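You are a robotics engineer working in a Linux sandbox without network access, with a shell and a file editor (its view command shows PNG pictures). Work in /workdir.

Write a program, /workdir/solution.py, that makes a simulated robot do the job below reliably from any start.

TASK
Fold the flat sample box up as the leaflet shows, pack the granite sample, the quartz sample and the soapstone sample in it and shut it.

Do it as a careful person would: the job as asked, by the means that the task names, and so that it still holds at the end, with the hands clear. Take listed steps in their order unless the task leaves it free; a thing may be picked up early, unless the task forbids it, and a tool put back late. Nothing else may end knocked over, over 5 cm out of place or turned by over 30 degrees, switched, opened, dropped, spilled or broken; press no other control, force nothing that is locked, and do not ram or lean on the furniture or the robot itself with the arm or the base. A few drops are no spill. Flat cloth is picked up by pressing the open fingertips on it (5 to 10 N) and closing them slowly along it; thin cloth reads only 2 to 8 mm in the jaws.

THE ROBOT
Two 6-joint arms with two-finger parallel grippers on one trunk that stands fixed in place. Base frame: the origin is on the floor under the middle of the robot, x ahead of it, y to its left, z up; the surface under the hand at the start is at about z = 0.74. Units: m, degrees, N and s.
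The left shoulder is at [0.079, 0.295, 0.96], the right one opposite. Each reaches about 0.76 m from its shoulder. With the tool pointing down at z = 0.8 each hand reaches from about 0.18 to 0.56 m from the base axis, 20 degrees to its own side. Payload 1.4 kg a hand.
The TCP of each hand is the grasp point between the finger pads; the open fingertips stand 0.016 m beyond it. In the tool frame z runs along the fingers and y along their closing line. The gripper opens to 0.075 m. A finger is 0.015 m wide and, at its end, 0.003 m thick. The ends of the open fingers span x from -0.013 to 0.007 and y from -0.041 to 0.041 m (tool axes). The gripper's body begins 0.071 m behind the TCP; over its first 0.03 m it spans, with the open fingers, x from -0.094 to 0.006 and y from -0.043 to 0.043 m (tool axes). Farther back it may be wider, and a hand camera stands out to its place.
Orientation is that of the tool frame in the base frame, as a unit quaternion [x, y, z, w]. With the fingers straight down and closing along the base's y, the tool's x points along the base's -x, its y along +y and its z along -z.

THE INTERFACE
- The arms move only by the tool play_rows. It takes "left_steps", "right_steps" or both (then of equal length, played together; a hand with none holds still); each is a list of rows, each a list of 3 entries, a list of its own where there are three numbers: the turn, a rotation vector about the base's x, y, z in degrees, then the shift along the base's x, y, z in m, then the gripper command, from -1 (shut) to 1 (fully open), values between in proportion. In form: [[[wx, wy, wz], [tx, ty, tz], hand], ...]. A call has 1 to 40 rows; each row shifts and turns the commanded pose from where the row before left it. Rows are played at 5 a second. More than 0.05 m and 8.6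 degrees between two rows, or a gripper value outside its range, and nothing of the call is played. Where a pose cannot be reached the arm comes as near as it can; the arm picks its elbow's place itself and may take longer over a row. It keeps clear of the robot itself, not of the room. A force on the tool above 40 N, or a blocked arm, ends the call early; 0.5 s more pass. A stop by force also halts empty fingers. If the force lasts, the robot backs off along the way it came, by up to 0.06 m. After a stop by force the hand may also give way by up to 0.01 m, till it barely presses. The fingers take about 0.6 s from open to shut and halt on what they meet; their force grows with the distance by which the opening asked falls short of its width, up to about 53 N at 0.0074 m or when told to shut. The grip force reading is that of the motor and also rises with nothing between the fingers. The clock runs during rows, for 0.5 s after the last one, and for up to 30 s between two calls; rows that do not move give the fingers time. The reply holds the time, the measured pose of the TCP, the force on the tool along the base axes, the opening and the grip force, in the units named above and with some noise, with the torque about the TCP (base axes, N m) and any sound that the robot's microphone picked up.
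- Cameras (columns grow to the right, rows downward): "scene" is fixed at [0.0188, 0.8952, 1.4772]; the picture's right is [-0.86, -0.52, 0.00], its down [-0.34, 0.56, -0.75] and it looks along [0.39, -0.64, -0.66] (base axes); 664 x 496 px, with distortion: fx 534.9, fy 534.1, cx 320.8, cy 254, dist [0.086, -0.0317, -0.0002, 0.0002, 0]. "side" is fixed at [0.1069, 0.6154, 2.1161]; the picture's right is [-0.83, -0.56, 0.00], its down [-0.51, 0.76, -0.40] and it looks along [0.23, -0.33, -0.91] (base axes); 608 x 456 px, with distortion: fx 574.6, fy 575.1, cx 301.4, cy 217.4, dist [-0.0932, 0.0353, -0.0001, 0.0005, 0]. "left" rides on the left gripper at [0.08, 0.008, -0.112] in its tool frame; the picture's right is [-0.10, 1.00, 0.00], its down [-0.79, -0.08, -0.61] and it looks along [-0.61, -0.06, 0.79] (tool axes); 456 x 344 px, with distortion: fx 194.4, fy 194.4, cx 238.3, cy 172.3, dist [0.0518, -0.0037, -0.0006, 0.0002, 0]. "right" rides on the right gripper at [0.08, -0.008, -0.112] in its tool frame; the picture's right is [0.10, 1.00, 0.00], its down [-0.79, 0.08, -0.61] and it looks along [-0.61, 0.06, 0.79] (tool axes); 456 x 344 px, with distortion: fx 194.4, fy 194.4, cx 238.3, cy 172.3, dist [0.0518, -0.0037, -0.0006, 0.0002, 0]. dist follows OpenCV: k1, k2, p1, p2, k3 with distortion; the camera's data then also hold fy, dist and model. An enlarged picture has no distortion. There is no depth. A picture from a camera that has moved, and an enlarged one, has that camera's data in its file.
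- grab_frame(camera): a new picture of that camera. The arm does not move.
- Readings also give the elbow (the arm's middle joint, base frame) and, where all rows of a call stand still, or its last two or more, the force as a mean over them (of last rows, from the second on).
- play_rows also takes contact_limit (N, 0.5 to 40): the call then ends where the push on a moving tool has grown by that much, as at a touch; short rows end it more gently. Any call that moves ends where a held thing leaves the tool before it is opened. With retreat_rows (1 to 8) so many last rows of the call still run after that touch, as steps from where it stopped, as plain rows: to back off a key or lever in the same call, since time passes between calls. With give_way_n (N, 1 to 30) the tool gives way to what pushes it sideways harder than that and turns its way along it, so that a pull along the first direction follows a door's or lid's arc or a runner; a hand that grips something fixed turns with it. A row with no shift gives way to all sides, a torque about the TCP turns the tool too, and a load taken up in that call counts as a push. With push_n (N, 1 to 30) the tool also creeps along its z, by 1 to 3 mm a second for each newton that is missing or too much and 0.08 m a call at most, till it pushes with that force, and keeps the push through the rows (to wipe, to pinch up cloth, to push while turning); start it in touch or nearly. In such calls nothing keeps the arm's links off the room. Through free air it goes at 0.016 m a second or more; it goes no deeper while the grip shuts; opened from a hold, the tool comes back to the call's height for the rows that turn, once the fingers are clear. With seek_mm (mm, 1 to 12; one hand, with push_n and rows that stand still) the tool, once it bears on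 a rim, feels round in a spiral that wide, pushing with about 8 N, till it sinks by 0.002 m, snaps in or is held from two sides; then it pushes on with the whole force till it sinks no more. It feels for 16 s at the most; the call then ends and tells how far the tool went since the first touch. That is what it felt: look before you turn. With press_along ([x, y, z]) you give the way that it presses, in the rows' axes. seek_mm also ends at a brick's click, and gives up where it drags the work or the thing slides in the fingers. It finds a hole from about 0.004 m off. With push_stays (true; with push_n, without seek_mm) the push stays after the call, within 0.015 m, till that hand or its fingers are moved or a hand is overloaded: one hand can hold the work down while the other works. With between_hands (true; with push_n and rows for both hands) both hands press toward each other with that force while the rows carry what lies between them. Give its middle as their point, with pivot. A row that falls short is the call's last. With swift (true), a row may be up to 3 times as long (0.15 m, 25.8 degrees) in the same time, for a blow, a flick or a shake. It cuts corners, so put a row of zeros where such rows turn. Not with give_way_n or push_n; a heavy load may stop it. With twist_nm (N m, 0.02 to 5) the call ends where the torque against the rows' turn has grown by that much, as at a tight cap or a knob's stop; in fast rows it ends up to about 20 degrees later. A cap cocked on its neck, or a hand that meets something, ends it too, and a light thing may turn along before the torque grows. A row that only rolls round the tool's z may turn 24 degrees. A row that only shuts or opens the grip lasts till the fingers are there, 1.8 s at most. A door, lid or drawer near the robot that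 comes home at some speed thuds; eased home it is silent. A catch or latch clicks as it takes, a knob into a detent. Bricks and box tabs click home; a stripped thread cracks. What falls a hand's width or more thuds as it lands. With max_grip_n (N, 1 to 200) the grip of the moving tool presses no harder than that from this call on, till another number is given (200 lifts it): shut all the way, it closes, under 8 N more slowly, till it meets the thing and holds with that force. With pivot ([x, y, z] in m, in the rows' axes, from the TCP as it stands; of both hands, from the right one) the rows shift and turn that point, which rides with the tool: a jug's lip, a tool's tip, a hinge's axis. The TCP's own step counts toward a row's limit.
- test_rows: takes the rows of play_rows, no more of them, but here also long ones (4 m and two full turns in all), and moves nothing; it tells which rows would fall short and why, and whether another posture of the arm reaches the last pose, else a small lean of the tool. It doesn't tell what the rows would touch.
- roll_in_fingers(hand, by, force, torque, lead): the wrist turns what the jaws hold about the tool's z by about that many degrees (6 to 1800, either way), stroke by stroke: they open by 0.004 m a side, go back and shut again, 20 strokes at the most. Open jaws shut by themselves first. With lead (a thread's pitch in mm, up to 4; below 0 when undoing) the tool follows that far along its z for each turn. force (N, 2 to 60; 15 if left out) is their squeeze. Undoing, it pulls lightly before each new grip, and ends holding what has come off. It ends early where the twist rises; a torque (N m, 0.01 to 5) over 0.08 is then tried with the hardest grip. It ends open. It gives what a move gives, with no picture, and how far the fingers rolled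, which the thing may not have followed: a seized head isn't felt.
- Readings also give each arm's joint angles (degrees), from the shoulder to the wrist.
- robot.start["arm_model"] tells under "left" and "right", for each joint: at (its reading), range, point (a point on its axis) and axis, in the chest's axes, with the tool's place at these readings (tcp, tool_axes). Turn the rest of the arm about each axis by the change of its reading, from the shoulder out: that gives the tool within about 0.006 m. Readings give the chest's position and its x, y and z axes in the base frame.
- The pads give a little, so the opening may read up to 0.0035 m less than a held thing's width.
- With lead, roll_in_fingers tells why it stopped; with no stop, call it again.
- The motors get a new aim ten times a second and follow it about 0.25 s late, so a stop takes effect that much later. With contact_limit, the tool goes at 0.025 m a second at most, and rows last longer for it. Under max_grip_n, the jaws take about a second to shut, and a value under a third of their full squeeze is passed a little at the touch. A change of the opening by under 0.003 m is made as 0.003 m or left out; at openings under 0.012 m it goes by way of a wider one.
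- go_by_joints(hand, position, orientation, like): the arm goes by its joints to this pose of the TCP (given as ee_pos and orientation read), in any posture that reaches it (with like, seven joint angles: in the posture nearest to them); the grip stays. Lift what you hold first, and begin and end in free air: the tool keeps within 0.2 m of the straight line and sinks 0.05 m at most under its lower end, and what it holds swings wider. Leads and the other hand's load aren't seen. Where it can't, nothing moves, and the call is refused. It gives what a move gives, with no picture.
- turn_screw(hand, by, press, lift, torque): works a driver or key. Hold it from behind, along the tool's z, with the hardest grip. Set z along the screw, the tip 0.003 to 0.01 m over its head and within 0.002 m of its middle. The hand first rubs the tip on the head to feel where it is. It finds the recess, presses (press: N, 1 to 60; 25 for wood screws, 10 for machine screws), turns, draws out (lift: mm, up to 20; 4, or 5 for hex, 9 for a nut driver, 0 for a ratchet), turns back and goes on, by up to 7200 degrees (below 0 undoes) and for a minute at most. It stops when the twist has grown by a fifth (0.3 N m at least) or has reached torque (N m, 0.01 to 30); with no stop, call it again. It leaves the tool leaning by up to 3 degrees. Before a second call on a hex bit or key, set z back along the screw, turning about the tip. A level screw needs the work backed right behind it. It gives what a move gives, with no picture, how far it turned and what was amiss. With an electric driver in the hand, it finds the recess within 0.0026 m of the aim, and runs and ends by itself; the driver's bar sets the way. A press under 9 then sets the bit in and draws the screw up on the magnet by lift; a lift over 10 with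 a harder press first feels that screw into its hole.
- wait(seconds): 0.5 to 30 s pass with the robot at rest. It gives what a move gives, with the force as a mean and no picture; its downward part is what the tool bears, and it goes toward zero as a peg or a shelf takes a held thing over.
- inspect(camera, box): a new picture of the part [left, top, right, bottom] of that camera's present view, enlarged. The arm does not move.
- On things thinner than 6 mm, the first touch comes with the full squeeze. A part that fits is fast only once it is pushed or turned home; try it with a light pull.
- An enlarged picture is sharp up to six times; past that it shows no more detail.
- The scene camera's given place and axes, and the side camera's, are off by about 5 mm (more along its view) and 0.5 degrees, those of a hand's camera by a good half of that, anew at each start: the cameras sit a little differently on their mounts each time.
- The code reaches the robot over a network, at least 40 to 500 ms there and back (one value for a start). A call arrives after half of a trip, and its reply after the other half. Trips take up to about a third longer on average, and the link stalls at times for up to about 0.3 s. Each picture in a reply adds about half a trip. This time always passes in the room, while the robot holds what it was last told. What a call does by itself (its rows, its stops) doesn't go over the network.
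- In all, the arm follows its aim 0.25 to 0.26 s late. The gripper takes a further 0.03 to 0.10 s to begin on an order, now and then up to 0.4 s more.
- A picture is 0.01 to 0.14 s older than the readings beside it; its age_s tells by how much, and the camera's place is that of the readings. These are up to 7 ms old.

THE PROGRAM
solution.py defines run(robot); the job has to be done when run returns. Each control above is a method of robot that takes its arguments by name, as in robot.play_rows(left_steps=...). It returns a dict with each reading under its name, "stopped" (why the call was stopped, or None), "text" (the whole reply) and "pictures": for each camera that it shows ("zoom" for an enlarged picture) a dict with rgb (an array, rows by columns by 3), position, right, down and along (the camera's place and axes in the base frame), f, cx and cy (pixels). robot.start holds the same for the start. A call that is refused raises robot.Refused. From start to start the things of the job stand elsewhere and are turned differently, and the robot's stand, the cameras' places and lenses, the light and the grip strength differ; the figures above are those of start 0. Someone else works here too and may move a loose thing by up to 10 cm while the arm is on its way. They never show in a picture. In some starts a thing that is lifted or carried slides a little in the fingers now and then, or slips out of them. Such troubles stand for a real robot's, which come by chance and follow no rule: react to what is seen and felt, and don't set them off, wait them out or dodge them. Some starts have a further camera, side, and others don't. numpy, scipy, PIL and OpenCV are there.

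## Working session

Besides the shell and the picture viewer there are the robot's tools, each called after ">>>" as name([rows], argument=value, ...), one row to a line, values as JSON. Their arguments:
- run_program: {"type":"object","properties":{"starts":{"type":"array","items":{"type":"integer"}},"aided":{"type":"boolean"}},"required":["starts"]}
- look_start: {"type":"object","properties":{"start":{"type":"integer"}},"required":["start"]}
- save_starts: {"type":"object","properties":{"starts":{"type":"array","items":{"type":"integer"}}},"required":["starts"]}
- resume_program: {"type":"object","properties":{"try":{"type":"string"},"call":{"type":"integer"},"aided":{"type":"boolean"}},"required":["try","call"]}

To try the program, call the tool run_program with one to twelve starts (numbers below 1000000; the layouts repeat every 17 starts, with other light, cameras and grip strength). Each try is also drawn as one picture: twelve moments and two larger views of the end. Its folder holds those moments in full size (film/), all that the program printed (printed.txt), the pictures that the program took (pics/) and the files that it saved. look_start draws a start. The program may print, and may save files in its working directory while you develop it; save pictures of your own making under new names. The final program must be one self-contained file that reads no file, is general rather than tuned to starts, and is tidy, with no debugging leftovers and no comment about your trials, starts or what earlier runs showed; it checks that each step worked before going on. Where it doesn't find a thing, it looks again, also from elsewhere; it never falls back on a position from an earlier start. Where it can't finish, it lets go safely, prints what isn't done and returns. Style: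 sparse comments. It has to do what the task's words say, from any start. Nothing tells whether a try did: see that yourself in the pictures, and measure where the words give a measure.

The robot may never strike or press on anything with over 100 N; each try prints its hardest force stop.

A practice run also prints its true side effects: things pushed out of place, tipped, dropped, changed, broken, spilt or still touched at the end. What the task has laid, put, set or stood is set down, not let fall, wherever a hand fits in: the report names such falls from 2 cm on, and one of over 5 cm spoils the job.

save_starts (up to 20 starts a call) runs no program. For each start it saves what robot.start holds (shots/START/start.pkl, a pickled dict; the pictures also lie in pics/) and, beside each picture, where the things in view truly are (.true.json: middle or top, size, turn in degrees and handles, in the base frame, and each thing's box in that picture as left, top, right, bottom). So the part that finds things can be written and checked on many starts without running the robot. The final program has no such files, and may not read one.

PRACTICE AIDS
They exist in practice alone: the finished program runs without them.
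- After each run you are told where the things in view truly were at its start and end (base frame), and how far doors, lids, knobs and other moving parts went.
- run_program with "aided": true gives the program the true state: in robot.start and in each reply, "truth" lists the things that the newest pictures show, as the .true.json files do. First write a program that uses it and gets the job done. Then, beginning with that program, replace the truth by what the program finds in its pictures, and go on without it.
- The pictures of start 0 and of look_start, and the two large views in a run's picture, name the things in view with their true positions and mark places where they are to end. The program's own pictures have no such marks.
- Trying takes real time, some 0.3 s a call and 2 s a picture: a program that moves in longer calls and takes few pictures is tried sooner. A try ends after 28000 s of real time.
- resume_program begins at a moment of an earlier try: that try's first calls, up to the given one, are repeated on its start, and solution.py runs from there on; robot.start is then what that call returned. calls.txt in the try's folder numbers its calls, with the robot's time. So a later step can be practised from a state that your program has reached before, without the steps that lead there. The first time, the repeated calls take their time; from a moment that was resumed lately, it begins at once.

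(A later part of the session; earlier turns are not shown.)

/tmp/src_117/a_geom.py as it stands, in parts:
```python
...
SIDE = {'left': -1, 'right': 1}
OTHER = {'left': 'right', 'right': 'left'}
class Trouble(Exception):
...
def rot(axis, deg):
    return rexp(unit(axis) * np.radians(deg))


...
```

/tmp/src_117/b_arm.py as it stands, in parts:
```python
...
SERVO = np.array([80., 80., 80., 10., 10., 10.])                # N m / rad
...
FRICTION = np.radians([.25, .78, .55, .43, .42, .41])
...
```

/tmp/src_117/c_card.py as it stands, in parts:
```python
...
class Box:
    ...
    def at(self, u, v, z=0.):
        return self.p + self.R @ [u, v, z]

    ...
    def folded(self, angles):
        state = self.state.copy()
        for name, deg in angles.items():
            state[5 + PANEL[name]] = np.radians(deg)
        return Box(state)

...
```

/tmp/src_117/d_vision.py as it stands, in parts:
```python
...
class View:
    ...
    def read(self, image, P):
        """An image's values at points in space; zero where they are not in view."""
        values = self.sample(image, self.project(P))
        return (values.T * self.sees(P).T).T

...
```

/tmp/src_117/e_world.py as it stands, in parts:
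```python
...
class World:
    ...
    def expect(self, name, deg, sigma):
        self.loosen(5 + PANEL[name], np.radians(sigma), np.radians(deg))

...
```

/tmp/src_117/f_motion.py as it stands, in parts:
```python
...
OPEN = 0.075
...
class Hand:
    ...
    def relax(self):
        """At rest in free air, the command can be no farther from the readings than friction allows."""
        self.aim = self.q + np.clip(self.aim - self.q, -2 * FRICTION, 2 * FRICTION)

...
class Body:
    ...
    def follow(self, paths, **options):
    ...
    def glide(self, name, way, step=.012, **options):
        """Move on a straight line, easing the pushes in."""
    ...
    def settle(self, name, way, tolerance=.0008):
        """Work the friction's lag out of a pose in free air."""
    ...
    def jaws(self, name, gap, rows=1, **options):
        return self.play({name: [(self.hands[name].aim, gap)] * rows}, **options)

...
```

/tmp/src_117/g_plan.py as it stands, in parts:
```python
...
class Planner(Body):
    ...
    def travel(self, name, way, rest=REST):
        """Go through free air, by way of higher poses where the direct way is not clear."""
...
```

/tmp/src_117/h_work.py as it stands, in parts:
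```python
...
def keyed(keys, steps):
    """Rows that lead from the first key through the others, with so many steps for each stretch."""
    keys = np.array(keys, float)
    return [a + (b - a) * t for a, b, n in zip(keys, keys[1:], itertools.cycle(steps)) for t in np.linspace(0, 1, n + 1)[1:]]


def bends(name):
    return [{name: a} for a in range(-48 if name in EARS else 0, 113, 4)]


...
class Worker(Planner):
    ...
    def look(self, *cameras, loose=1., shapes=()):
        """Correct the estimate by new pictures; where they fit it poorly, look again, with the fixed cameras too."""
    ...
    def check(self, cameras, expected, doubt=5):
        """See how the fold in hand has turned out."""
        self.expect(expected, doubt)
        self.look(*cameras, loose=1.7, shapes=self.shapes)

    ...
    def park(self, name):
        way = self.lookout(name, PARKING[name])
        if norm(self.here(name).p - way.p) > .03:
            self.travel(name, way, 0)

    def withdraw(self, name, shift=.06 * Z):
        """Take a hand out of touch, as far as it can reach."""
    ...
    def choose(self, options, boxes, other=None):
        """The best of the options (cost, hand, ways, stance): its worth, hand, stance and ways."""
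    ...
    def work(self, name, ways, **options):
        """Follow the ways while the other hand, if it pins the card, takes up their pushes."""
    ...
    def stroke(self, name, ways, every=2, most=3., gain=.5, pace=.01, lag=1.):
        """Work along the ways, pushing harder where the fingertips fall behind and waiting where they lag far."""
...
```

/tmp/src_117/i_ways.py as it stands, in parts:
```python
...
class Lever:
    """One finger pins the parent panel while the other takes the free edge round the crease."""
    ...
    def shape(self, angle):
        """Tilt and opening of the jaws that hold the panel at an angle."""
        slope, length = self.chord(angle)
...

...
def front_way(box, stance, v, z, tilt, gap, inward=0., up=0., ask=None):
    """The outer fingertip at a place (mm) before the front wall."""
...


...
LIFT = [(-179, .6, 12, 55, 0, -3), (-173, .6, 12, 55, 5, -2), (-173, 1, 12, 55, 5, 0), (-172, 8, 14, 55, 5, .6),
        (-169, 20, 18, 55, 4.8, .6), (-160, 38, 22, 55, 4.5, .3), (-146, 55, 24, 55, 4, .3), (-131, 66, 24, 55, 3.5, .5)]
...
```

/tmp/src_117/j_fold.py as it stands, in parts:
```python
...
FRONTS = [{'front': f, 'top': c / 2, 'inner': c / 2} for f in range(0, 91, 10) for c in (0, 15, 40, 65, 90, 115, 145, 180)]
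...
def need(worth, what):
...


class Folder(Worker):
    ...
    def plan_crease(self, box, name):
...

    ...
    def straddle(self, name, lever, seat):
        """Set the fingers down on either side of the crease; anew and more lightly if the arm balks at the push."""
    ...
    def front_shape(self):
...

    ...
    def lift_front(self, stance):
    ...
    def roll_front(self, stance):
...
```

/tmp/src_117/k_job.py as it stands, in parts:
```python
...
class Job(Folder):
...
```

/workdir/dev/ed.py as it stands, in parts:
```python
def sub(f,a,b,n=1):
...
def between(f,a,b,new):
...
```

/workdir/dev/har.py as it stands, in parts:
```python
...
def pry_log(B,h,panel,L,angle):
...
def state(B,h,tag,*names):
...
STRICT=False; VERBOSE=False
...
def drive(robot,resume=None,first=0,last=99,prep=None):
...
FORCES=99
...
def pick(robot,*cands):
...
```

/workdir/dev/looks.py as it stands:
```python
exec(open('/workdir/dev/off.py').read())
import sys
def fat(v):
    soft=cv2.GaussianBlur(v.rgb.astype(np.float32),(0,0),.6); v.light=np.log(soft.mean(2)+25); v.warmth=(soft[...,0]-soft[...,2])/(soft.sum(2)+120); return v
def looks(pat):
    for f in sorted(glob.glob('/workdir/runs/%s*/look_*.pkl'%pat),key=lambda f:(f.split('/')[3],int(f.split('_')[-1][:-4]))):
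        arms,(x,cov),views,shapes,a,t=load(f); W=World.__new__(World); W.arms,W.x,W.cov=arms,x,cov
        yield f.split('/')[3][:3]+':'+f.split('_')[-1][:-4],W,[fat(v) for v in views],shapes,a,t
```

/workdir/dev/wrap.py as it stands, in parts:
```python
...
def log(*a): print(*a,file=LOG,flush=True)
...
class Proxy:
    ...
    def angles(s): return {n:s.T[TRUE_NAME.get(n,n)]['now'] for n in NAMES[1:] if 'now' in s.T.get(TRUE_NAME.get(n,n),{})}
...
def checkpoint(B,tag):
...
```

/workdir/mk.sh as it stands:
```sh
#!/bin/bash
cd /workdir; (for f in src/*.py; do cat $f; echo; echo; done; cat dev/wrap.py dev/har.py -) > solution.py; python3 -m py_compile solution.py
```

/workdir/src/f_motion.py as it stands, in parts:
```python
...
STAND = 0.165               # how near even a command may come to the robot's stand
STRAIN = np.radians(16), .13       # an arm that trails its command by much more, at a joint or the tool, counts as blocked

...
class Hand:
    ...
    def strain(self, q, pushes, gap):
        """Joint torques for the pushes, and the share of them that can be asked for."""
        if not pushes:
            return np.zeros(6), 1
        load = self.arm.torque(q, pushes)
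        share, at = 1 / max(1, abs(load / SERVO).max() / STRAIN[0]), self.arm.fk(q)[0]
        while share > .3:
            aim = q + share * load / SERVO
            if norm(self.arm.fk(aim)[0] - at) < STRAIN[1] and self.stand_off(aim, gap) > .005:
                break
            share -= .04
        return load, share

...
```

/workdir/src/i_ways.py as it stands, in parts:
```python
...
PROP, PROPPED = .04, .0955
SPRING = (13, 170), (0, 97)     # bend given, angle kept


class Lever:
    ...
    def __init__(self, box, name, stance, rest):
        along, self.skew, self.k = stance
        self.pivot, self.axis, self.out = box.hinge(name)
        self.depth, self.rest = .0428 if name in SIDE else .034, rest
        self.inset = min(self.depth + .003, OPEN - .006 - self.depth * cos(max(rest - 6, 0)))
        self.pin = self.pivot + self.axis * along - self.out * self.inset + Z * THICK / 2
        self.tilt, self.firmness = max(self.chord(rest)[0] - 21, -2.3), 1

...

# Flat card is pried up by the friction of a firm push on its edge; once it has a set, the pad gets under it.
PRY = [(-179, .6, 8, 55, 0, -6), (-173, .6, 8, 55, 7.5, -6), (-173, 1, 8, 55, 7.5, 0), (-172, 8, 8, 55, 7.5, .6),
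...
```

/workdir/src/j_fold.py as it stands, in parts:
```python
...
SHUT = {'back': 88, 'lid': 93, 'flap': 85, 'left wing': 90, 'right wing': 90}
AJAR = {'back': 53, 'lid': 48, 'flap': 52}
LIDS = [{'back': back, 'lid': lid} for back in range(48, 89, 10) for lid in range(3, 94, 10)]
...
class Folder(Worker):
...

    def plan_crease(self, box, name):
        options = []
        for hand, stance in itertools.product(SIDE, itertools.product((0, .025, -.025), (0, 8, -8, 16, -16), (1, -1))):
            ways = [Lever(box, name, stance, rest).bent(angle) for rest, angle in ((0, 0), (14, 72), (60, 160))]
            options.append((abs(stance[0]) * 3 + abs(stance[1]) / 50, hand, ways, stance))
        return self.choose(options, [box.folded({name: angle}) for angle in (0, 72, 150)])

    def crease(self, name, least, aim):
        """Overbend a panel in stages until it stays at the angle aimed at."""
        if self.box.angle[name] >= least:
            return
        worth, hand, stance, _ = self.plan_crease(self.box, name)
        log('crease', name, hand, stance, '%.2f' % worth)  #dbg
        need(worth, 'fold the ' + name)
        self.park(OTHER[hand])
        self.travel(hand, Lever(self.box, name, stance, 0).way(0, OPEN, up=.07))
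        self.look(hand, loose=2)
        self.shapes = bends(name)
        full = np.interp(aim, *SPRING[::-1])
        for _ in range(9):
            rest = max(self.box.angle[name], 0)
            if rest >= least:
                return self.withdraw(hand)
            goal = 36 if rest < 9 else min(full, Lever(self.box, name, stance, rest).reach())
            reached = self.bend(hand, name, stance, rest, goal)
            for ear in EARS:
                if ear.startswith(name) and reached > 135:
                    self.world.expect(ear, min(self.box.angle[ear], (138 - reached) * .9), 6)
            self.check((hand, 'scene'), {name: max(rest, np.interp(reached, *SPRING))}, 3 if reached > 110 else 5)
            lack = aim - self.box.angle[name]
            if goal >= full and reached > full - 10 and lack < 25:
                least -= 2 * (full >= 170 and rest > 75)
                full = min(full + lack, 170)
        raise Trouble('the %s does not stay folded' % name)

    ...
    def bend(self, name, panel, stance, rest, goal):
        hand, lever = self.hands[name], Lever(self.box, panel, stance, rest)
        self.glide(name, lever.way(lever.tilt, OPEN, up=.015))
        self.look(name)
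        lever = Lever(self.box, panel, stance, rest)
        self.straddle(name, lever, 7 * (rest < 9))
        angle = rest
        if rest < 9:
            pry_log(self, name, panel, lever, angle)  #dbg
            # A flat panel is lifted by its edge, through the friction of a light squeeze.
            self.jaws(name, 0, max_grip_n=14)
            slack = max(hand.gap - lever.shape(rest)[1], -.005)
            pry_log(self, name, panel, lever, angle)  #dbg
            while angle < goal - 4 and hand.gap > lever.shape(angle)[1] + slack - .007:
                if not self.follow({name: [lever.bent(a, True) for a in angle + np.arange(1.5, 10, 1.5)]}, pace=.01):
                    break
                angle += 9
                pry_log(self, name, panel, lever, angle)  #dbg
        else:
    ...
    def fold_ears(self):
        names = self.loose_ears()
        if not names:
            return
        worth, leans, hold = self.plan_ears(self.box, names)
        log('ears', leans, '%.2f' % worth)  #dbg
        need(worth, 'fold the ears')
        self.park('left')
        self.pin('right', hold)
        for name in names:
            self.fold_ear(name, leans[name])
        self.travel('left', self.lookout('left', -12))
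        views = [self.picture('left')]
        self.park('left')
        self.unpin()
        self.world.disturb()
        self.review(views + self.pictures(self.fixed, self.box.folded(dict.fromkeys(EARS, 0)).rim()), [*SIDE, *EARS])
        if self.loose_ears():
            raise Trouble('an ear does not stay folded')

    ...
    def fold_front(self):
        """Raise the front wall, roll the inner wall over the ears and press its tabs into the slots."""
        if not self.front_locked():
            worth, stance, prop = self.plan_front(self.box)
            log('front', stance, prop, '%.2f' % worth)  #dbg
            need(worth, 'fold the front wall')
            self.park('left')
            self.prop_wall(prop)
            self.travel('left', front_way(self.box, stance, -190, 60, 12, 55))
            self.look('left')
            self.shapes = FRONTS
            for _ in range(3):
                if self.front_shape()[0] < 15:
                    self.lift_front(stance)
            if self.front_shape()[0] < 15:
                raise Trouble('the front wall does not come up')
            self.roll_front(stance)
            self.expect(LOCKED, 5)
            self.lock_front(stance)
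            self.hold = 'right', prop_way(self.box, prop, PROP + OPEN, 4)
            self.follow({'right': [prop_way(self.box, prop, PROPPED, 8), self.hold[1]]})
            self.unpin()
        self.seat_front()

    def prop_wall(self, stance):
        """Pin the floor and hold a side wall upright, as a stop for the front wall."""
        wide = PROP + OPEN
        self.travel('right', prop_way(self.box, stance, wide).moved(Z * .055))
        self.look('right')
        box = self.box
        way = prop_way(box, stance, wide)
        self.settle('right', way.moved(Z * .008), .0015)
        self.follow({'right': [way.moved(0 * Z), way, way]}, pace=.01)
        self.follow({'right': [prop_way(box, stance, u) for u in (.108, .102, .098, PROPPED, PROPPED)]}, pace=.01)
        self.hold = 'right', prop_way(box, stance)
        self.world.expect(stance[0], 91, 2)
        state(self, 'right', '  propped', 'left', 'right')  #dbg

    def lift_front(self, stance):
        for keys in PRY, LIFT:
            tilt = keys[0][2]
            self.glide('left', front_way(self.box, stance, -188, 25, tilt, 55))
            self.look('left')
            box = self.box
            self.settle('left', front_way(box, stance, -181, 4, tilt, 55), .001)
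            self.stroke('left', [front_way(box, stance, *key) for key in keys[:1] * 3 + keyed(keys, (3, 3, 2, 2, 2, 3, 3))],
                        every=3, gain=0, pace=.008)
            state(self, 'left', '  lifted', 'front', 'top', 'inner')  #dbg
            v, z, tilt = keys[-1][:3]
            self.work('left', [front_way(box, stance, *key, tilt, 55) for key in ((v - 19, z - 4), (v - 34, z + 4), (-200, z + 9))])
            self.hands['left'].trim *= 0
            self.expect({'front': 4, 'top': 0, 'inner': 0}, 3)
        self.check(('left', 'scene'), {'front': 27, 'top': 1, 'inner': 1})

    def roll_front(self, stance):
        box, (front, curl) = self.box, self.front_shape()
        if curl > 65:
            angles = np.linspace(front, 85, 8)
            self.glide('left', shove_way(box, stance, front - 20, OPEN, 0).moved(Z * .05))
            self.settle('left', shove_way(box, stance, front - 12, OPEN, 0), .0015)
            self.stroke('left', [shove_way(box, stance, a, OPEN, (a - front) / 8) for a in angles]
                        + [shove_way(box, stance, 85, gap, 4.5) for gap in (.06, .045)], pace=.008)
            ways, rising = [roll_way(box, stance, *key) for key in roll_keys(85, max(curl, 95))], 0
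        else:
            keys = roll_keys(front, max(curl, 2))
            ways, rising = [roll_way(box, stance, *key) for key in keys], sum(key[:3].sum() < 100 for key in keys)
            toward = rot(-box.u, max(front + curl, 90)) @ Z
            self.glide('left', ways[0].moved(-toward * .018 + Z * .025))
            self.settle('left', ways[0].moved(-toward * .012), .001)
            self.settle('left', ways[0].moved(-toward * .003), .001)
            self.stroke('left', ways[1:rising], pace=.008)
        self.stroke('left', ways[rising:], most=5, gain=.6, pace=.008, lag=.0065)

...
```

```bash
cd /workdir; grep -A22 -E "TROUBLE" runs/117_start80220/log.txt | cut -c1-170 | tail -19; grep -A22 -E "TROUBLE" runs/117_start107629/log.txt | cut -c1-170 | tail -17; ls runs/117_start80220/pics | tr '\n' ' ' | sed 's/[^ ]*json //g' | cut -c1-2500; sed -n 150,236p runs/117_start80220/calls.txt | cut -c1-60 | tr '\n' ';'
```

```text
  stone granite 0.45 err [-8 -3] 0 true [11 626 24] 0
  stone quartz 0.64 err [0 -2] 2 true [-17 553 24] 0
  stone soapstone 0.68 err [1 0] 0 true [-45 480 24] 0
crease left left (0, -8, -1) 0.84
   touch [-6.8 -3.1 1.9]
  bend left 9->68 #283 tip [-101 -1 25] gap 52.1 sq 0 F [-9 1 19] 59
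   touch [-4.2 -2.1 1.4]
  bend left 22->82 #295 tip [-98 -0 24] gap 48.2 sq 4 F [-7 -0 18] 69
   touch [-1.8 -0.3 0.7]
  bend left 28->88 #309 tip [-92 3 20] gap 46.6 sq 0 F [-6 -0 22] 84
   touch [-1.4 -1.0 0.8]
  bend left 40->141 #324 tip [-79 2 13] gap 15.4 sq 8 F [-5 1 20] 144
bench [0.395 0.330 -180.000] 0.65 cost 0.04 
drag left ('left', 0, 0, 1) 5 5 [-0.084 -0.006 0.497]
crease right left (0, 0, 1) 0.67
   touch [-4.7 -2.0 0.5]
  bend right 71->145 #354 tip [66 -1 15] gap 25.0 sq 5 F [5 -1 17] 144
== checkpoint 1 raise the side walls (728s) call 359 t 693.9 | left=79 lfe=-3 lbe=-3 right=83 rfe=-7 rbe=-7
ears {'left front ear': -12, 'left back ear': 12, 'right front ear': 0, 'right back ear': 12} 0.88
bench [0.383 0.366 -180.000] 0.65 cost 0.25 
drag left ('left', 0, 0, 1) 2 2 [0.000 -0.003 3.526]
  look #661 le 0.42 NO [-8 1 1]   OFF right=6
bench [0.383 0.366 -180.000] 0.65 cost 0.25 
drag left ('left', 0, 0, 1) 2 2 [-0.000 -0.003 3.054]
bench [0.383 0.366 -180.000] 0.65 cost 0.25 
drag left ('left', 0, 0, 1) 2 2 [0.000 -0.003 3.051]
bench [0.383 0.366 -180.000] 0.65 cost 0.25 
drag left ('left', 0, 0, 1) 2 2 [0.000 -0.003 3.079]
bench [0.383 0.363 -176.698] 0.64 cost 0.24 stay
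crease left wing left (0, 0, 1) 1.00
   touch [-1.5 1.1 2.9]
  bend left wing 2->38 #723 tip [-95 208 20] gap 64.4 sq 10 F [-7 -1 24] 36
   touch [-4.4 3.5 2.2]
  bend left wing 15->92 #734 tip [-88 209 27] gap 46.4 sq 0 F [-8 0 19] 76
   touch [-4.6 2.3 1.7]
  bend left wing 41->164 #749 tip [-71 208 16] gap 9.0 sq 10 F [-4 -0 21] 160
000_left.png 000_right.png 000_scene.png 000_side.png 004_right.png 008_left.png 011_left.png 015_left.png 019_left.png 023_left.png 027_left.png 030_right.png 034_right.png 037_zoom.png 038_zoom.png 041_left.png 044_left.png 060_left.png 061_zoom.png 064_left.png 076_left.png 077_zoom.png 081_left.png 089_left.png 090_zoom.png 094_left.png 108_left.png 109_zoom.png 113_left.png 123_left.png 124_zoom.png 125_zoom.png 129_left.png 132_left.png 149_left.png 150_zoom.png 153_left.png 165_left.png 166_zoom.png 170_left.png 178_left.png 179_zoom.png 182_left.png 193_left.png 194_zoom.png 197_left.png 208_left.png 209_zoom.png 212_left.png 223_left.png 224_zoom.png 227_left.png 230_left.png 231_zoom.png 232_zoom.png 243_left.png 244_zoom.png 247_left.png 257_left.png 258_zoom.png 261_left.png 272_left.png 273_zoom.png 282_right.png 285_left.png 288_left.png 291_left.png 294_left.png 298_left.png 301_left.png 304_right.png 307_right.png 309_zoom.png 310_zoom.png 313_left.png 316_left.png 326_left.png 327_zoom.png 330_left.png 339_left.png 340_zoom.png 343_left.png 354_left.png 355_zoom.png 358_left.png 370_left.png 371_zoom.png 374_left.png 381_left.png 382_zoom.png 383_zoom.png 386_left.png 389_left.png 401_left.png 402_zoom.png 407_right.png 411_left.png 425_left.png 426_zoom.png 429_left.png 442_left.png 443_zoom.png 446_left.png 458_left.png 459_zoom.png 462_left.png 475_left.png 476_zoom.png 478_left.png 483_zoom.png 484_zoom.png 486_right.png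 495_left.png 498_left.png 514_left.png 529_left.png 530_zoom.png 598_left.png 599_zoom.png 606_left.png 612_left.png 617_left.png 618_zoom.png 621_right.png 638_right.png 641_left.png 657_left.png 658_left.png 659_zoom.png 663_right.png 679_right.png 682_left.png 699_left.png 700_left.png 701_zoom.png 703_left.png 716_left.png 717_left.png 718_zoom.png 720_left.png 723_left.png 735_left.png 736_zoom.png 739_left.png 746_left.png 747_zoom.png 750_left.png 763_left.png 764_zoom.png 768_left.png 771_left.png 785_left.png 786_zoom.png 789_left.png 802_left.png 803_zoom.png 806_left.png 808_left.png 809_zoom.png 810_zoom.png 821_left.png 822_zoom.png 825_left.png 828_left.png 843_left.png 844_zoom.png 847_left.png 855_left.png 856_zoom.png 859_left.png 866_left.png 867_zoom.png 870_left.png 887_left.png 888_zoom.png 889_zoom.png 891_left.png 898_left.png 906_left.png 910_right.png 912_right.png 913_zoom.png 914_zoom.png 945_left.png 946_zoom.png 947_zoom.png 
150 300.7 s play_rows;151 302.8 s wait;152 303.0 s grab_frame;153 304.0 s play_rows;154 304.8 s play_rows;155 305.7 s play_rows;156 306.6 s play_rows;157 308.0 s play_rows;158 309.3 s play_rows;159 313.6 s play_rows;160 316.3 s play_rows;161 318.4 s wait;162 318.6 s grab_frame;163 318.8 s inspect;164 320.2 s play_rows;165 322.4 s wait;166 322.5 s grab_frame;167 323.8 s play_rows;168 324.9 s play_rows;169 325.7 s play_rows;170 326.6 s play_rows;171 328.3 s play_rows;172 329.5 s play_rows;173 335.8 s play_rows;174 338.9 s play_rows;175 341.1 s wait;176 341.2 s grab_frame;177 341.4 s inspect;178 344.4 s play_rows;179 346.6 s wait;180 346.7 s grab_frame;181 347.7 s play_rows;182 348.8 s play_rows;183 349.6 s play_rows;184 350.6 s play_rows;185 352.2 s play_rows;186 353.5 s play_rows;187 360.4 s play_rows;188 363.7 s play_rows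;189 365.8 s wait;190 366.0 s grab_frame;191 366.2 s inspect;192 369.2 s play_rows;193 371.4 s wait;194 371.5 s grab_frame;195 373.8 s wait;196 373.9 s grab_frame;197 374.2 s inspect;198 374.4 s inspect;199 375.8 s play_rows;200 377.2 s play_rows;201 378.5 s play_rows;202 383.4 s play_rows;203 388.8 s play_rows;204 391.4 s play_rows;205 393.6 s play_rows;206 397.3 s play_rows;207 399.5 s wait;208 399.6 s grab_frame;209 399.9 s inspect;210 402.6 s play_rows;211 404.8 s wait;212 404.9 s grab_frame;213 406.1 s play_rows;214 407.0 s play_rows;215 407.8 s play_rows;216 409.5 s play_rows;217 410.8 s play_rows;218 416.9 s play_rows;219 420.1 s play_rows;220 422.3 s wait;221 422.4 s grab_frame;222 422.6 s inspect;223 425.5 s play_rows;224 427.6 s wait;225 427.8 s grab_frame;226 428.9 s play_rows;227 430.0 s play_rows;228 430.9 s play_rows;229 431.7 s play_rows;230 433.4 s play_rows;231 434.6 s play_rows;232 441.3 s play_rows;233 444.2 s play_rows;234 446.3 s wait;235 446.5 s grab_frame;236 446.7 s inspect;
```

```bash
cd /workdir; cat dev/show.py; python3 - <<'E'
from PIL import Image
import glob
fs=['193_left','197_left','208_left','212_left','227_left','230_left']
ims=[Image.open('/workdir/runs/117_start80220/pics/%s.png'%f).convert('RGB') for f in fs]
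W=Image.new('RGB',(456*3,344*2))
for i,m in enumerate(ims): W.paste(m,(456*(i%3),344*(i//3)))
W.save('/tmp/a.png')
E
```

```text
exec(open('/workdir/dev/looks.py').read())
def overlay(v,box,scale=2):
    im=cv2.resize(v.rgb,None,fx=scale,fy=scale,interpolation=cv2.INTER_CUBIC).copy()
    m=cv2.resize(v.blind,None,fx=scale,fy=scale,interpolation=cv2.INTER_NEAREST)>0; im[m]=(im[m]*.6+np.array([0,0,90])).astype(np.uint8)
    e=Edges(v,box); off,found=e.search(2.5*e.sigma)
    for uv,h,f in zip(e.uv,e.half,found):
        cv2.line(im,tuple(((uv-h+.5)*scale*16).astype(int)),tuple(((uv+h+.5)*scale*16).astype(int)),(0,255,0) if f else (255,0,0),1,cv2.LINE_AA,4)
    return im
def sheet(ims,w=700,path='/tmp/a.png',cols=2):
    ims=[cv2.resize(i,(w,w*3//4),interpolation=cv2.INTER_AREA) for i in ims]
    while len(ims)%cols: ims.append(ims[0]*0)
    cv2.imwrite(path,np.vstack([np.hstack(ims[i:i+cols]) for i in range(0,len(ims),cols)])[...,::-1])
def truebox_of(W,a,t):
    b=W.box.folded(a); return b.placed(np.array(t['centre']),t['yaw']) if t else b
if __name__=='__main__' and len(sys.argv)>2:
    ims=[]
    for tag,W,views,shapes,a,t in looks(sys.argv[1]):
        if tag.split(':')[1] in sys.argv[2:]:
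            for v in views: v.p,v.R=W.camera(v,W.x)
            ims+=[overlay(v,W.box) for v in views[:2]]
            tr=W.trial(views,shapes); W.x,W.cov=tr[1:]
            for v in views: v.p,v.R=W.camera(v,W.x)
            ims+=[overlay(v,W.box) for v in views[:2]]; print(tag,tr[0],short(W.box.angle),'|',short(a))
    sheet(ims)
```

View /tmp/a.png

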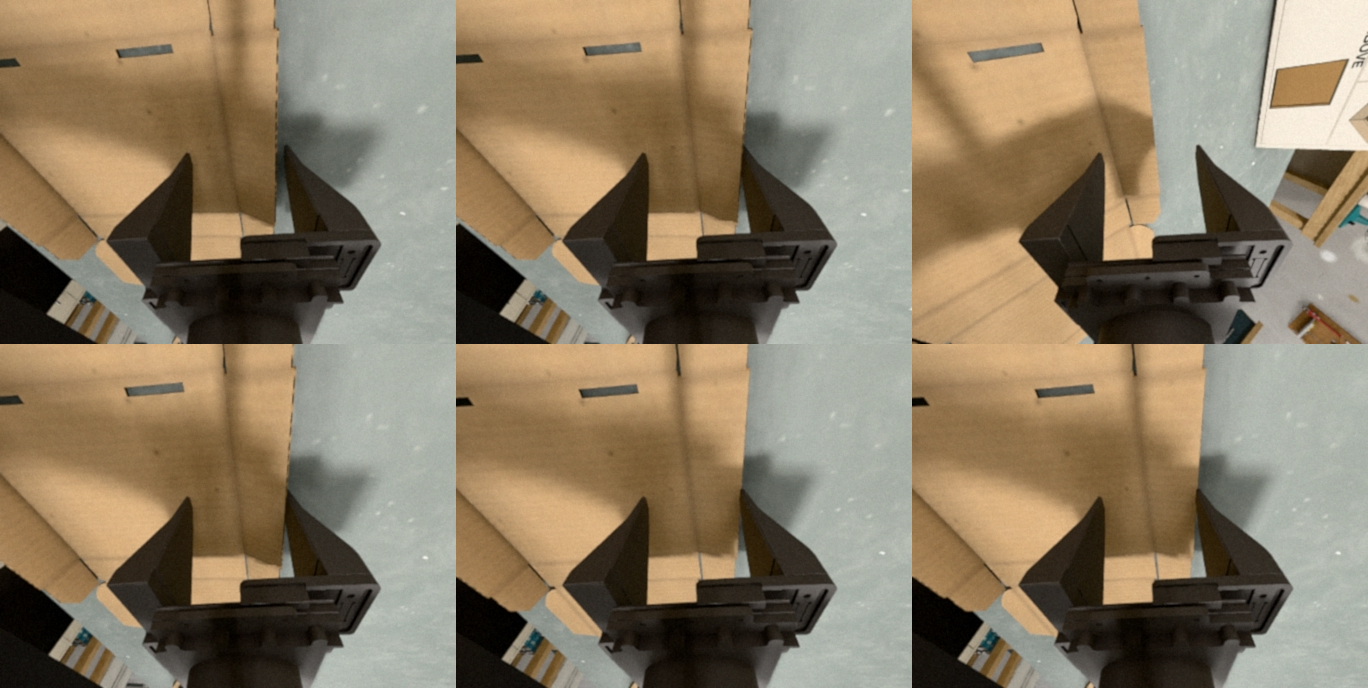

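```bash
cd /workdir; python3 - <<'E'
from PIL import Image
import glob
fs=['212_left','223_left','224_zoom','227_left','247_left','261_left']
ims=[Image.open('/workdir/runs/117_start80220/pics/%s.png'%f).convert('RGB').resize((456,344)) for f in fs]
W=Image.new('RGB',(456*3,344*2))
for i,m in enumerate(ims): W.paste(m,(456*(i%3),344*(i//3)))
W.save('/tmp/a.png')
E
python3 dev/show.py 117_start80220 191 194 >/dev/null 2>&1; python3 - <<'E'
from PIL import Image
fs=['212_left','223_left','224_zoom','227_left','247_left','261_left']
ims=[Image.open('/workdir/runs/117_start80220/pics/%s.png'%f).convert('RGB').resize((456,344)) for f in fs]
W=Image.new('RGB',(456*3,344*2))
for i,m in enumerate(ims): W.paste(m,(456*(i%3),344*(i//3)))
W.save('/tmp/b.png')
E
```

```text
(no output)
```

View /tmp/b.png

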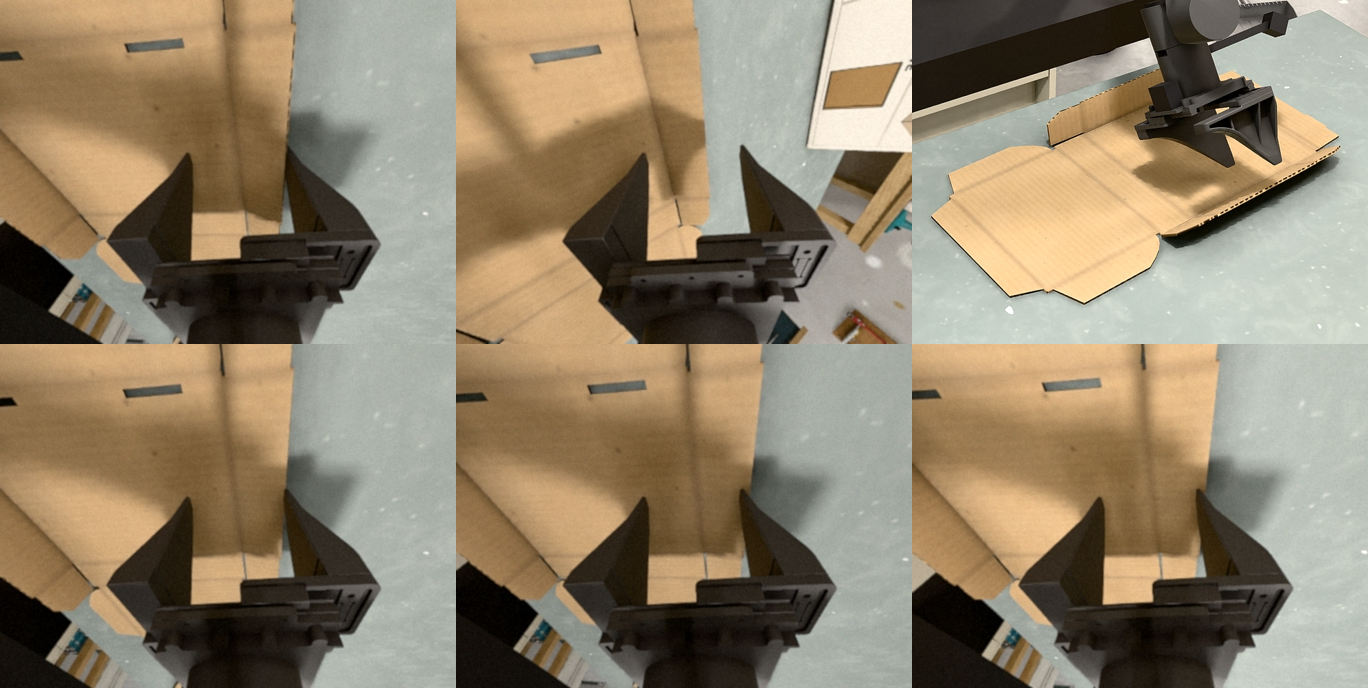

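```bash
cd /workdir; cat > /tmp/pry_exp.py <<'E'
def pry_test(self,name,panel,stance,grip=14,seat=7,pull=7,tilt=None,press=22,step=4.5,goal=36):
    hand=self.hands[name]
    lever=Lever(self.box,panel,stance,0)
    self.glide(name, lever.way(lever.tilt, OPEN, up=.015))
    self.look(name)
    lever=Lever(self.box,panel,stance,0)
    if tilt is not None: lever.tilt=tilt
    self.straddle(name, lever, seat)
    pry_log(self, name, panel, lever, 0)
    self.jaws(name, 0, max_grip_n=grip)
    angle=0
    pry_log(self, name, panel, lever, angle)
    def bent(angle):
        share = min(1, angle / 5)
        way = lever.way(*lever.shape(angle), press=press, lift=rot(lever.axis, angle) @ Z * 6 * share, pull=pull * share)
        way.gap=0
        return way
    while angle<goal-1 and hand.gap>lever.shape(angle)[1]-.012:
        self.follow({name: [bent(a) for a in angle + np.arange(1.5, step+.1, 1.5)]}, pace=.01)
        angle+=step
        pry_log(self, name, panel, lever, angle)
    tilt = lever.shape(angle)[0]
    gaps = np.linspace(hand.gap, OPEN, int((OPEN - hand.gap) / .012) + 2)[1:]
    self.work(name, [lever.way(tilt, gap, press=14) for gap in gaps]+ [lever.way(tilt, OPEN, press=3), lever.way(tilt, OPEN, up=.015)], max_grip_n=200)
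    hand.trim *= 0
    log('rest',self.robot.angles()[panel])
    return self.robot.angles()[panel]
E
(cat /tmp/pry_exp.py; cat <<'E'
SAVE=False; FORCES=36; STRICT=True; VERBOSE=True
def bend(self,name,panel,stance,rest,goal):
    self.args=(name,panel,stance); checkpoint(self,'before bend')
    for k in ({},dict(seat=12,tilt=-4),dict(grip=22)):
        log(k)
        if pry_test(self,name,panel,stance,**k)>2: break
    raise SystemExit
Job.bend=bend
def run(robot): drive(robot,('117_start107629',486),5,5)
E
) | ./mk.sh
```

```text
(no output)
```

>>> resume_program(try="117_start107629", call=486, aided=true)

```text
start 107629: the program ran to its end; ended at 925 s after 55 calls; force stops 0; side effects: none; picture: runs/121_start107629/film.png
truly, at the start (base frame, m): flat sample box middle [0.386, 0.197, 0.741], turned -98.0 degrees; granite sample middle [0.401, -0.163, 0.764], turned 94.0 degrees; flat sample box inside top [0.388, 0.197, 0.743], turned -98.0 degrees; quartz sample middle [0.399, -0.085, 0.764], turned 89.0 degrees; soapstone sample middle [0.397, -0.007, 0.764], turned 93.0 degrees; flat sample box front wall middle [0.284, 0.212, 0.741], turned to -0.0 degrees (shut 90.0, open 0.0); flat sample box back wall middle [0.488, 0.183, 0.741], turned to -0.0 degrees (shut 90.0, open 0.0); flat sample box right side middle [0.37, 0.08, 0.741], turned to 0.0 degrees (shut 90.0, open 0.0); flat sample box wall top middle [0.259, 0.215, 0.741], turned to -0.0 degrees (shut 90.0, open 0.0); flat sample box left side middle [0.402, 0.314, 0.741], turned to 0.0 degrees (shut 90.0, open 0.0); flat sample box inner wall middle [0.235, 0.218, 0.741], turned to 0.0 degrees (shut 90.0, open 0.0); flat sample box right front ear middle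 [0.265, 0.095, 0.741], turned to -0.0 degrees (shut 90.0, open 0.0); flat sample box left front ear middle [0.298, 0.329, 0.741], turned to -0.0 degrees (shut 90.0, open 0.0); flat sample box right back ear middle [0.471, 0.066, 0.741], turned to 0.0 degrees (shut 90.0, open 0.0); flat sample box left back ear middle [0.504, 0.3, 0.741], turned to 0.0 degrees (shut 90.0, open 0.0); flat sample box lid middle [0.585, 0.169, 0.741], turned to 0.0 degrees (shut 90.0, open 0.0)
truly, at the end (base frame, m): flat sample box middle [0.386, 0.364, 0.741], turned -179.0 degrees; granite sample middle [0.327, 0.356, 0.753], turned 1.0 degrees; flat sample box inside top [0.386, 0.362, 0.743], turned -179.0 degrees; quartz sample middle [0.438, 0.37, 0.753], turned 1.0 degrees; soapstone sample middle [0.385, 0.352, 0.753], turned -179.0 degrees; flat sample box left lid wing middle [0.499, 0.163, 0.742], turned to 3.4 degrees (shut 90.0, open 0.0); flat sample box lid middle [0.391, 0.163, 0.741], turned to -0.0 degrees (shut 90.0, open 0.0); flat sample box left back ear middle [0.46, 0.287, 0.763], turned to 87.8 degrees (shut 90.0, open 0.0); flat sample box lid flap middle [0.393, 0.069, 0.742], turned to 0.1 degrees (shut 90.0, open 0.0); flat sample box back wall middle [0.389, 0.261, 0.741], turned to 0.0 degrees (shut 90.0, open 0.0); flat sample box right lid wing middle [0.283, 0.158, 0.742], turned to 0.2 degrees (shut 90.0, open 0.0); flat sample box left side middle [0.483, 0.366, 0.763], turned to 89.9 degrees (shut 90.0, open 0.0); flat sample box right back ear middle [0.316, 0.284, 0.763], turned to 89.9 degrees (shut 90.0, open 0.0); stone sample board middle [0.399, -0.085, 0.747], turned 92.0 degrees; flat sample box right side middle [0.29, 0.362, 0.763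], turned to 89.6 degrees (shut 90.0, open 0.0); flat sample box left front ear middle [0.454, 0.444, 0.763], turned to 89.5 degrees (shut 90.0, open 0.0)
truly, parts that move: flat sample box front wall turns from 90 (shut) to 0 (open) degrees: -0 at the start, -0.4 to 91.6 on the way, 89.3 at the end; flat sample box back wall turns from 90 (shut) to 0 (open) degrees: -0 at the start, -0.2 to 0.2 on the way, 0 at the end; flat sample box right side turns from 90 (shut) to 0 (open) degrees: 0 at the start, 0 to 145.3 on the way, 89.6 at the end; flat sample box wall top turns from 90 (shut) to 0 (open) degrees: -0 at the start, -0.5 to 99 on the way, 93.9 at the end; flat sample box left side turns from 90 (shut) to 0 (open) degrees: 0 at the start, 0 to 144.7 on the way, 89.9 at the end; flat sample box inner wall turns from 90 (shut) to 0 (open) degrees: 0 at the start, -0.2 to 109.1 on the way, 85.1 at the end; flat sample box right front ear turns from 90 (shut) to 0 (open) degrees: -0 at the start, -25.2 to 153.8 on the way, 89.5 at the end; flat sample box left front ear turns from 90 (shut) to 0 (open) degrees: -0 at the start, -23.6 to 155.1 on the way, 89.5 at the end
STRICT
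```

```bash
cd /workdir; ./lg
```

```text
#### 121_start107629
bench [0.383 0.366 -180.000] 0.65 cost 0.25 
crease left wing left (0, 0, 1) 1.00
== checkpoint before bend call 488 t 838.4 | front=89 top=94 inner=85 left=90 lfe=90 lbe=88 right=90 rfe=90 rbe=90
{}
   touch [-2.4 3.6 3.5]
     pry 0 true 0.1 gap 74.8 sq 0 inner [-32.9 8.4] outer [41.8 5.8] F [1 32] box [7.3]
     pry 0 true 0.0 gap 68.4 sq 9 inner [-31.4 7.5] outer [36.9 4.7] F [-2 31] box [8.3]
     pry 4 true 5.0 gap 67.9 sq 15 inner [-29.6 8.8] outer [38.3 9.6] F [5 22] box [8.3]
     pry 9 true 9.1 gap 67.9 sq 14 inner [-29.0 9.2] outer [38.8 12.7] F [8 23] box [8.3]
     pry 14 true 13.2 gap 67.6 sq 11 inner [-29.1 9.1] outer [38.2 15.1] F [7 24] box [8.3]
     pry 18 true 0.1 gap 47.0 sq 0 inner [-28.8 9.8] outer [18.0 14.6] F [6 23] box [8.3]
rest 0.1
{'seat': 12, 'tilt': -4}
   touch [-1.4 3.9 6.8]
   #512 play_rows STOP stopped in row 6 (left hand): the arm was blocked (hand on something outside) {}
    F #512 straddle pry_test ask [-0 -0 32] read [2 -0 4] off [-4 1 -4] q [24 61 65 61 91 -68] l lag 0mm 0deg q[0 0 0 0 0 0]
   settle #513 straddle [-4.0 -1.0 -8.1]
   touch [-0.3 0.4 0.4]
     pry 0 true 0.1 gap 74.5 sq 0 inner [-32.2 12.2] outer [42.2 8.1] F [-5 27] box [8.4]
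     pry 0 true 0.1 gap 59.2 sq 9 inner [-19.5 9.7] outer [39.6 7.4] F [-2 27] box [8.4]
     pry 4 true 4.4 gap 58.9 sq 15 inner [-19.5 8.3] outer [39.4 8.7] F [8 16] box [8.4]
     pry 9 true 8.1 gap 58.6 sq 14 inner [-19.6 8.4] outer [38.9 10.9] F [8 16] box [8.4]
     pry 14 true 12.1 gap 58.3 sq 13 inner [-19.9 8.6] outer [38.2 13.5] F [9 14] box [8.4]
     pry 18 true 14.8 gap 58.3 sq 12 inner [-20.5 8.3] outer [37.5 14.9] F [8 16] box [8.4]
     pry 22 true 0.0 gap 30.2 sq 0 inner [-19.2 8.7] outer [10.8 12.5] F [4 15] box [8.4]
rest 0.1
{'grip': 22}
   settle #529 straddle [-4.3 -1.5 -5.0]
   touch [-1.2 1.2 3.2]
     pry 0 true 0.1 gap 74.8 sq 0 inner [-33.2 7.8] outer [41.5 5.2] F [-5 30] box [8.2]
     pry 0 true 0.1 gap 69.3 sq 17 inner [-31.0 7.4] outer [38.3 4.9] F [-3 31] box [8.2]
     pry 4 true 4.9 gap 69.3 sq 22 inner [-30.3 8.5] outer [39.0 9.2] F [8 24] box [8.2]
     pry 9 true 8.8 gap 69.0 sq 20 inner [-29.0 9.4] outer [40.0 12.7] F [8 23] box [8.2]
     pry 14 true 13.5 gap 68.7 sq 19 inner [-29.0 9.4] outer [39.4 15.6] F [8 23] box [8.2]
     pry 18 true 17.4 gap 66.4 sq 18 inner [-27.5 9.5] outer [38.3 18.2] F [7 24] box [8.2]
     pry 22 true 3.4 gap 34.2 sq 0 inner [-25.2 9.7] outer [8.7 14.4] F [5 24] box [8.2]
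rest 3.4
end front=89 top=94 inner=85 left=90 lfe=90 lbe=88 lw=3 right=90 rfe=90 rbe=90
```

```bash
cd /workdir; cat > /tmp/e1.py <<'E'
exec(open('/workdir/dev/ed.py').read())
sub('i_ways',"""        self.depth, self.rest = .0428 if name in SIDE else .034, rest
""","""        self.depth, self.rest = DEPTHS.get(name, .034), rest
""")
sub('i_ways',"""SPRING = (13, 170), (0, 97)     # bend given, angle kept
""","""SPRING = (13, 170), (0, 97)     # bend given, angle kept
DEPTHS = {'left': .0428, 'right': .0428, 'top': .0477}      # from a crease to the free edge
""")
between('i_ways',"# Flat card is pried up","LIFT = ","# The outer pad gets under the curled edge and takes the front wall up with it.\n")
between('j_fold',"    def plan_crease(","        full = np.interp(aim","""    def plan_crease(self, box, name):
        options, stages = [], ((0, 0), (0, CURL)) if name == 'top' else ((0, 0), (14, 72), (60, 160))
        for hand, stance in itertools.product(SIDE, itertools.product((0, .025, -.025), (0, 8, -8, 16, -16), (1, -1))):
            ways = [Lever(box, name, stance, rest).bent(angle) for rest, angle in stages]
            options.append((abs(stance[0]) * 3 + abs(stance[1]) / 50, hand, ways, stance))
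        return self.choose(options, [box.folded({name: min(angle, 150)}) for _, angle in stages])

    def approach(self, name):
        \"\"\"Bring the better hand over a crease; tells which, and its stance.\"\"\"
        worth, hand, stance, _ = self.plan_crease(self.box, name)
        log('crease', name, hand, stance, '%.2f' % worth)  #dbg
        need(worth, 'fold the ' + name)
        self.park(OTHER[hand])
        self.travel(hand, Lever(self.box, name, stance, 0).way(0, OPEN, up=.07))
        self.look(hand, loose=2)
        return hand, stance

    def crease(self, name, least, aim):
        \"\"\"Overbend a panel in stages until it stays at the angle aimed at.\"\"\"
        if self.box.angle[name] >= least:
            return
        hand, stance = self.approach(name)
        self.shapes = bends(name)
""")
sub('j_fold',"""through the friction of a light squeeze.
            self.jaws(name, 0, max_grip_n=14)""","""through the friction of a squeeze.
            self.jaws(name, 0, max_grip_n=PRY_GRIP)""")
sub('j_fold',"""        hand.trim *= 0
        return angle
""","""        hand.trim *= 0
        hand.relax()
        return angle
""")
sub('j_fold',"""AJAR = {""","""CURL, PRY_GRIP = 45, 28
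AJAR = {""")
between('j_fold',"            self.park('left')\n            self.prop_wall(prop)","            self.roll_front(stance)","""            self.shapes = FRONTS
            if self.front_shape()[0] < 15 and self.front_shape()[1] < 25:
                self.curl_front()
            self.park('left')
            self.prop_wall(prop)
            self.travel('left', front_way(self.box, stance, -190, 60, 12, 55))
            self.look('left')
            for _ in range(2):
                if self.front_shape()[0] < 15:
                    self.lift_front(stance)
            if self.front_shape()[0] < 15:
                raise Trouble('the front wall does not come up')
""")
between('j_fold',"    def lift_front(","    def roll_front(","""    def lift_front(self, stance):
        self.glide('left', front_way(self.box, stance, -188, 25, 12, 55))
        self.look('left')
        box = self.box
        self.settle('left', front_way(box, stance, -181, 4, 12, 55), .001)
        self.stroke('left', [front_way(box, stance, *key) for key in LIFT[:1] * 3 + keyed(LIFT, (3, 3, 2, 2, 2, 3, 3))],
                    every=3, gain=0, pace=.008)
        state(self, 'left', '  lifted', 'front', 'top', 'inner')  #dbg
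        self.work('left', [front_way(box, stance, v, z, 24, 55) for v, z in ((-150, 62), (-165, 70), (-200, 75))])
        self.hands['left'].trim *= 0
        self.check(('left', 'scene'), {'front': 27, 'top': 5, 'inner': 5})

""")
sub('j_fold',"""    def prop_wall(self, stance):""","""    def curl_front(self):
        \"\"\"Give the two creases of the wall's top a slight set, which keeps the free edge off the table.\"\"\"
        hand, stance = self.approach('top')
        self.bend(hand, 'top', stance, 0, CURL)
        self.withdraw(hand)
        state(self, hand, '  curled', 'front', 'top', 'inner')  #dbg
        self.expect({'top': 5, 'inner': 5}, 4)

    def prop_wall(self, stance):""")
sub('f_motion',"STRAIN = np.radians(16), .13   ","STRAIN = np.radians(16), .135  ")
sub('f_motion',"aim = q + share * load / SERVO\n","aim = q + share * load / SERVO + FRICTION * np.sign(load)\n")
E
python3 /tmp/e1.py; cat dev/ed.py; git diff --stat 2>/dev/null; diff -r /tmp/src_117 src | head -150
```

```text
def sub(f,a,b,n=1):
    s=open('/workdir/src/'+f.removesuffix('.py')+'.py').read(); assert s.count(a)>=1,(f,a); assert n is None or s.count(a)==n,(f,a,s.count(a)); open('/workdir/src/'+f.removesuffix('.py')+'.py','w').write(s.replace(a,b))
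def between(f,a,b,new):
    s=open('/workdir/src/'+f.removesuffix('.py')+'.py').read(); i=s.index(a); j=s.index(b,i+1) if b else len(s); open('/workdir/src/'+f.removesuffix('.py')+'.py','w').write(s[:i]+new+s[j:])
diff -r /tmp/src_117/f_motion.py src/f_motion.py
5c5
< STRAIN = np.radians(16), .13       # an arm that trails its command by much more, at a joint or the tool, counts as blocked
---
> STRAIN = np.radians(16), .135      # an arm that trails its command by much more, at a joint or the tool, counts as blocked
78c78
<             aim = q + share * load / SERVO
---
>             aim = q + share * load / SERVO + FRICTION * np.sign(load)
diff -r /tmp/src_117/i_ways.py src/i_ways.py
4a5
> DEPTHS = {'left': .0428, 'right': .0428, 'top': .0477}      # from a crease to the free edge
14c15
<         self.depth, self.rest = .0428 if name in SIDE else .034, rest
---
>         self.depth, self.rest = DEPTHS.get(name, .034), rest
109,112c110
< # Flat card is pried up by the friction of a firm push on its edge; once it has a set, the pad gets under it.
< PRY = [(-179, .6, 8, 55, 0, -6), (-173, .6, 8, 55, 7.5, -6), (-173, 1, 8, 55, 7.5, 0), (-172, 8, 8, 55, 7.5, .6),
<        (-169, 20, 8, 55, 7.5, .3), (-166, 30, 8, 55, 7.8, -.5), (-162, 40, 8, 55, 7.8, -1.8), (-157, 48, 8, 55, 7.5, -2.6),
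<        (-149, 56, 10, 55, 7, -3)]
---
> # The outer pad gets under the curled edge and takes the front wall up with it.
diff -r /tmp/src_117/j_fold.py src/j_fold.py
5a6
> CURL, PRY_GRIP = 45, 28
19c20
<         options = []
---
>         options, stages = [], ((0, 0), (0, CURL)) if name == 'top' else ((0, 0), (14, 72), (60, 160))
21c22
<             ways = [Lever(box, name, stance, rest).bent(angle) for rest, angle in ((0, 0), (14, 72), (60, 160))]
---
>             ways = [Lever(box, name, stance, rest).bent(angle) for rest, angle in stages]
23c24
<         return self.choose(options, [box.folded({name: angle}) for angle in (0, 72, 150)])
---
>         return self.choose(options, [box.folded({name: min(angle, 150)}) for _, angle in stages])
25,28c26,27
<     def crease(self, name, least, aim):
<         """Overbend a panel in stages until it stays at the angle aimed at."""
<         if self.box.angle[name] >= least:
<             return
---
>     def approach(self, name):
>         """Bring the better hand over a crease; tells which, and its stance."""
34a34,40
>         return hand, stance
> 
>     def crease(self, name, least, aim):
>         """Overbend a panel in stages until it stays at the angle aimed at."""
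>         if self.box.angle[name] >= least:
>             return
>         hand, stance = self.approach(name)
75,76c81,82
<             # A flat panel is lifted by its edge, through the friction of a light squeeze.
<             self.jaws(name, 0, max_grip_n=14)
---
>             # A flat panel is lifted by its edge, through the friction of a squeeze.
>             self.jaws(name, 0, max_grip_n=PRY_GRIP)
95a102
>         hand.relax()
185a193,195
>             self.shapes = FRONTS
>             if self.front_shape()[0] < 15 and self.front_shape()[1] < 25:
>                 self.curl_front()
190,191c200
<             self.shapes = FRONTS
<             for _ in range(3):
---
>             for _ in range(2):
203a213,220
>     def curl_front(self):
>         """Give the two creases of the wall's top a slight set, which keeps the free edge off the table."""
>         hand, stance = self.approach('top')
>         self.bend(hand, 'top', stance, 0, CURL)
>         self.withdraw(hand)
>         state(self, hand, '  curled', 'front', 'top', 'inner')  #dbg
>         self.expect({'top': 5, 'inner': 5}, 4)
> 
219,232c236,245
<         for keys in PRY, LIFT:
<             tilt = keys[0][2]
<             self.glide('left', front_way(self.box, stance, -188, 25, tilt, 55))
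<             self.look('left')
<             box = self.box
<             self.settle('left', front_way(box, stance, -181, 4, tilt, 55), .001)
<             self.stroke('left', [front_way(box, stance, *key) for key in keys[:1] * 3 + keyed(keys, (3, 3, 2, 2, 2, 3, 3))],
<                         every=3, gain=0, pace=.008)
<             state(self, 'left', '  lifted', 'front', 'top', 'inner')  #dbg
<             v, z, tilt = keys[-1][:3]
<             self.work('left', [front_way(box, stance, *key, tilt, 55) for key in ((v - 19, z - 4), (v - 34, z + 4), (-200, z + 9))])
<             self.hands['left'].trim *= 0
<             self.expect({'front': 4, 'top': 0, 'inner': 0}, 3)
<         self.check(('left', 'scene'), {'front': 27, 'top': 1, 'inner': 1})
---
>         self.glide('left', front_way(self.box, stance, -188, 25, 12, 55))
>         self.look('left')
>         box = self.box
>         self.settle('left', front_way(box, stance, -181, 4, 12, 55), .001)
>         self.stroke('left', [front_way(box, stance, *key) for key in LIFT[:1] * 3 + keyed(LIFT, (3, 3, 2, 2, 2, 3, 3))],
>                     every=3, gain=0, pace=.008)
>         state(self, 'left', '  lifted', 'front', 'top', 'inner')  #dbg
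>         self.work('left', [front_way(box, stance, v, z, 24, 55) for v, z in ((-150, 62), (-165, 70), (-200, 75))])
>         self.hands['left'].trim *= 0
>         self.check(('left', 'scene'), {'front': 27, 'top': 5, 'inner': 5})
```

```bash
cd /workdir; ./mk.sh <<'E'
SAVE=False; FORCES=36; STRICT=True; VERBOSE=True
def run(robot):
    c=pick(robot,('117_start107629',486),('117_start106691',223),('117_start128776',227))
    drive(robot,c,*((5,5) if c[1]==486 else (3,3)))
E
```

```text
(no output)
```

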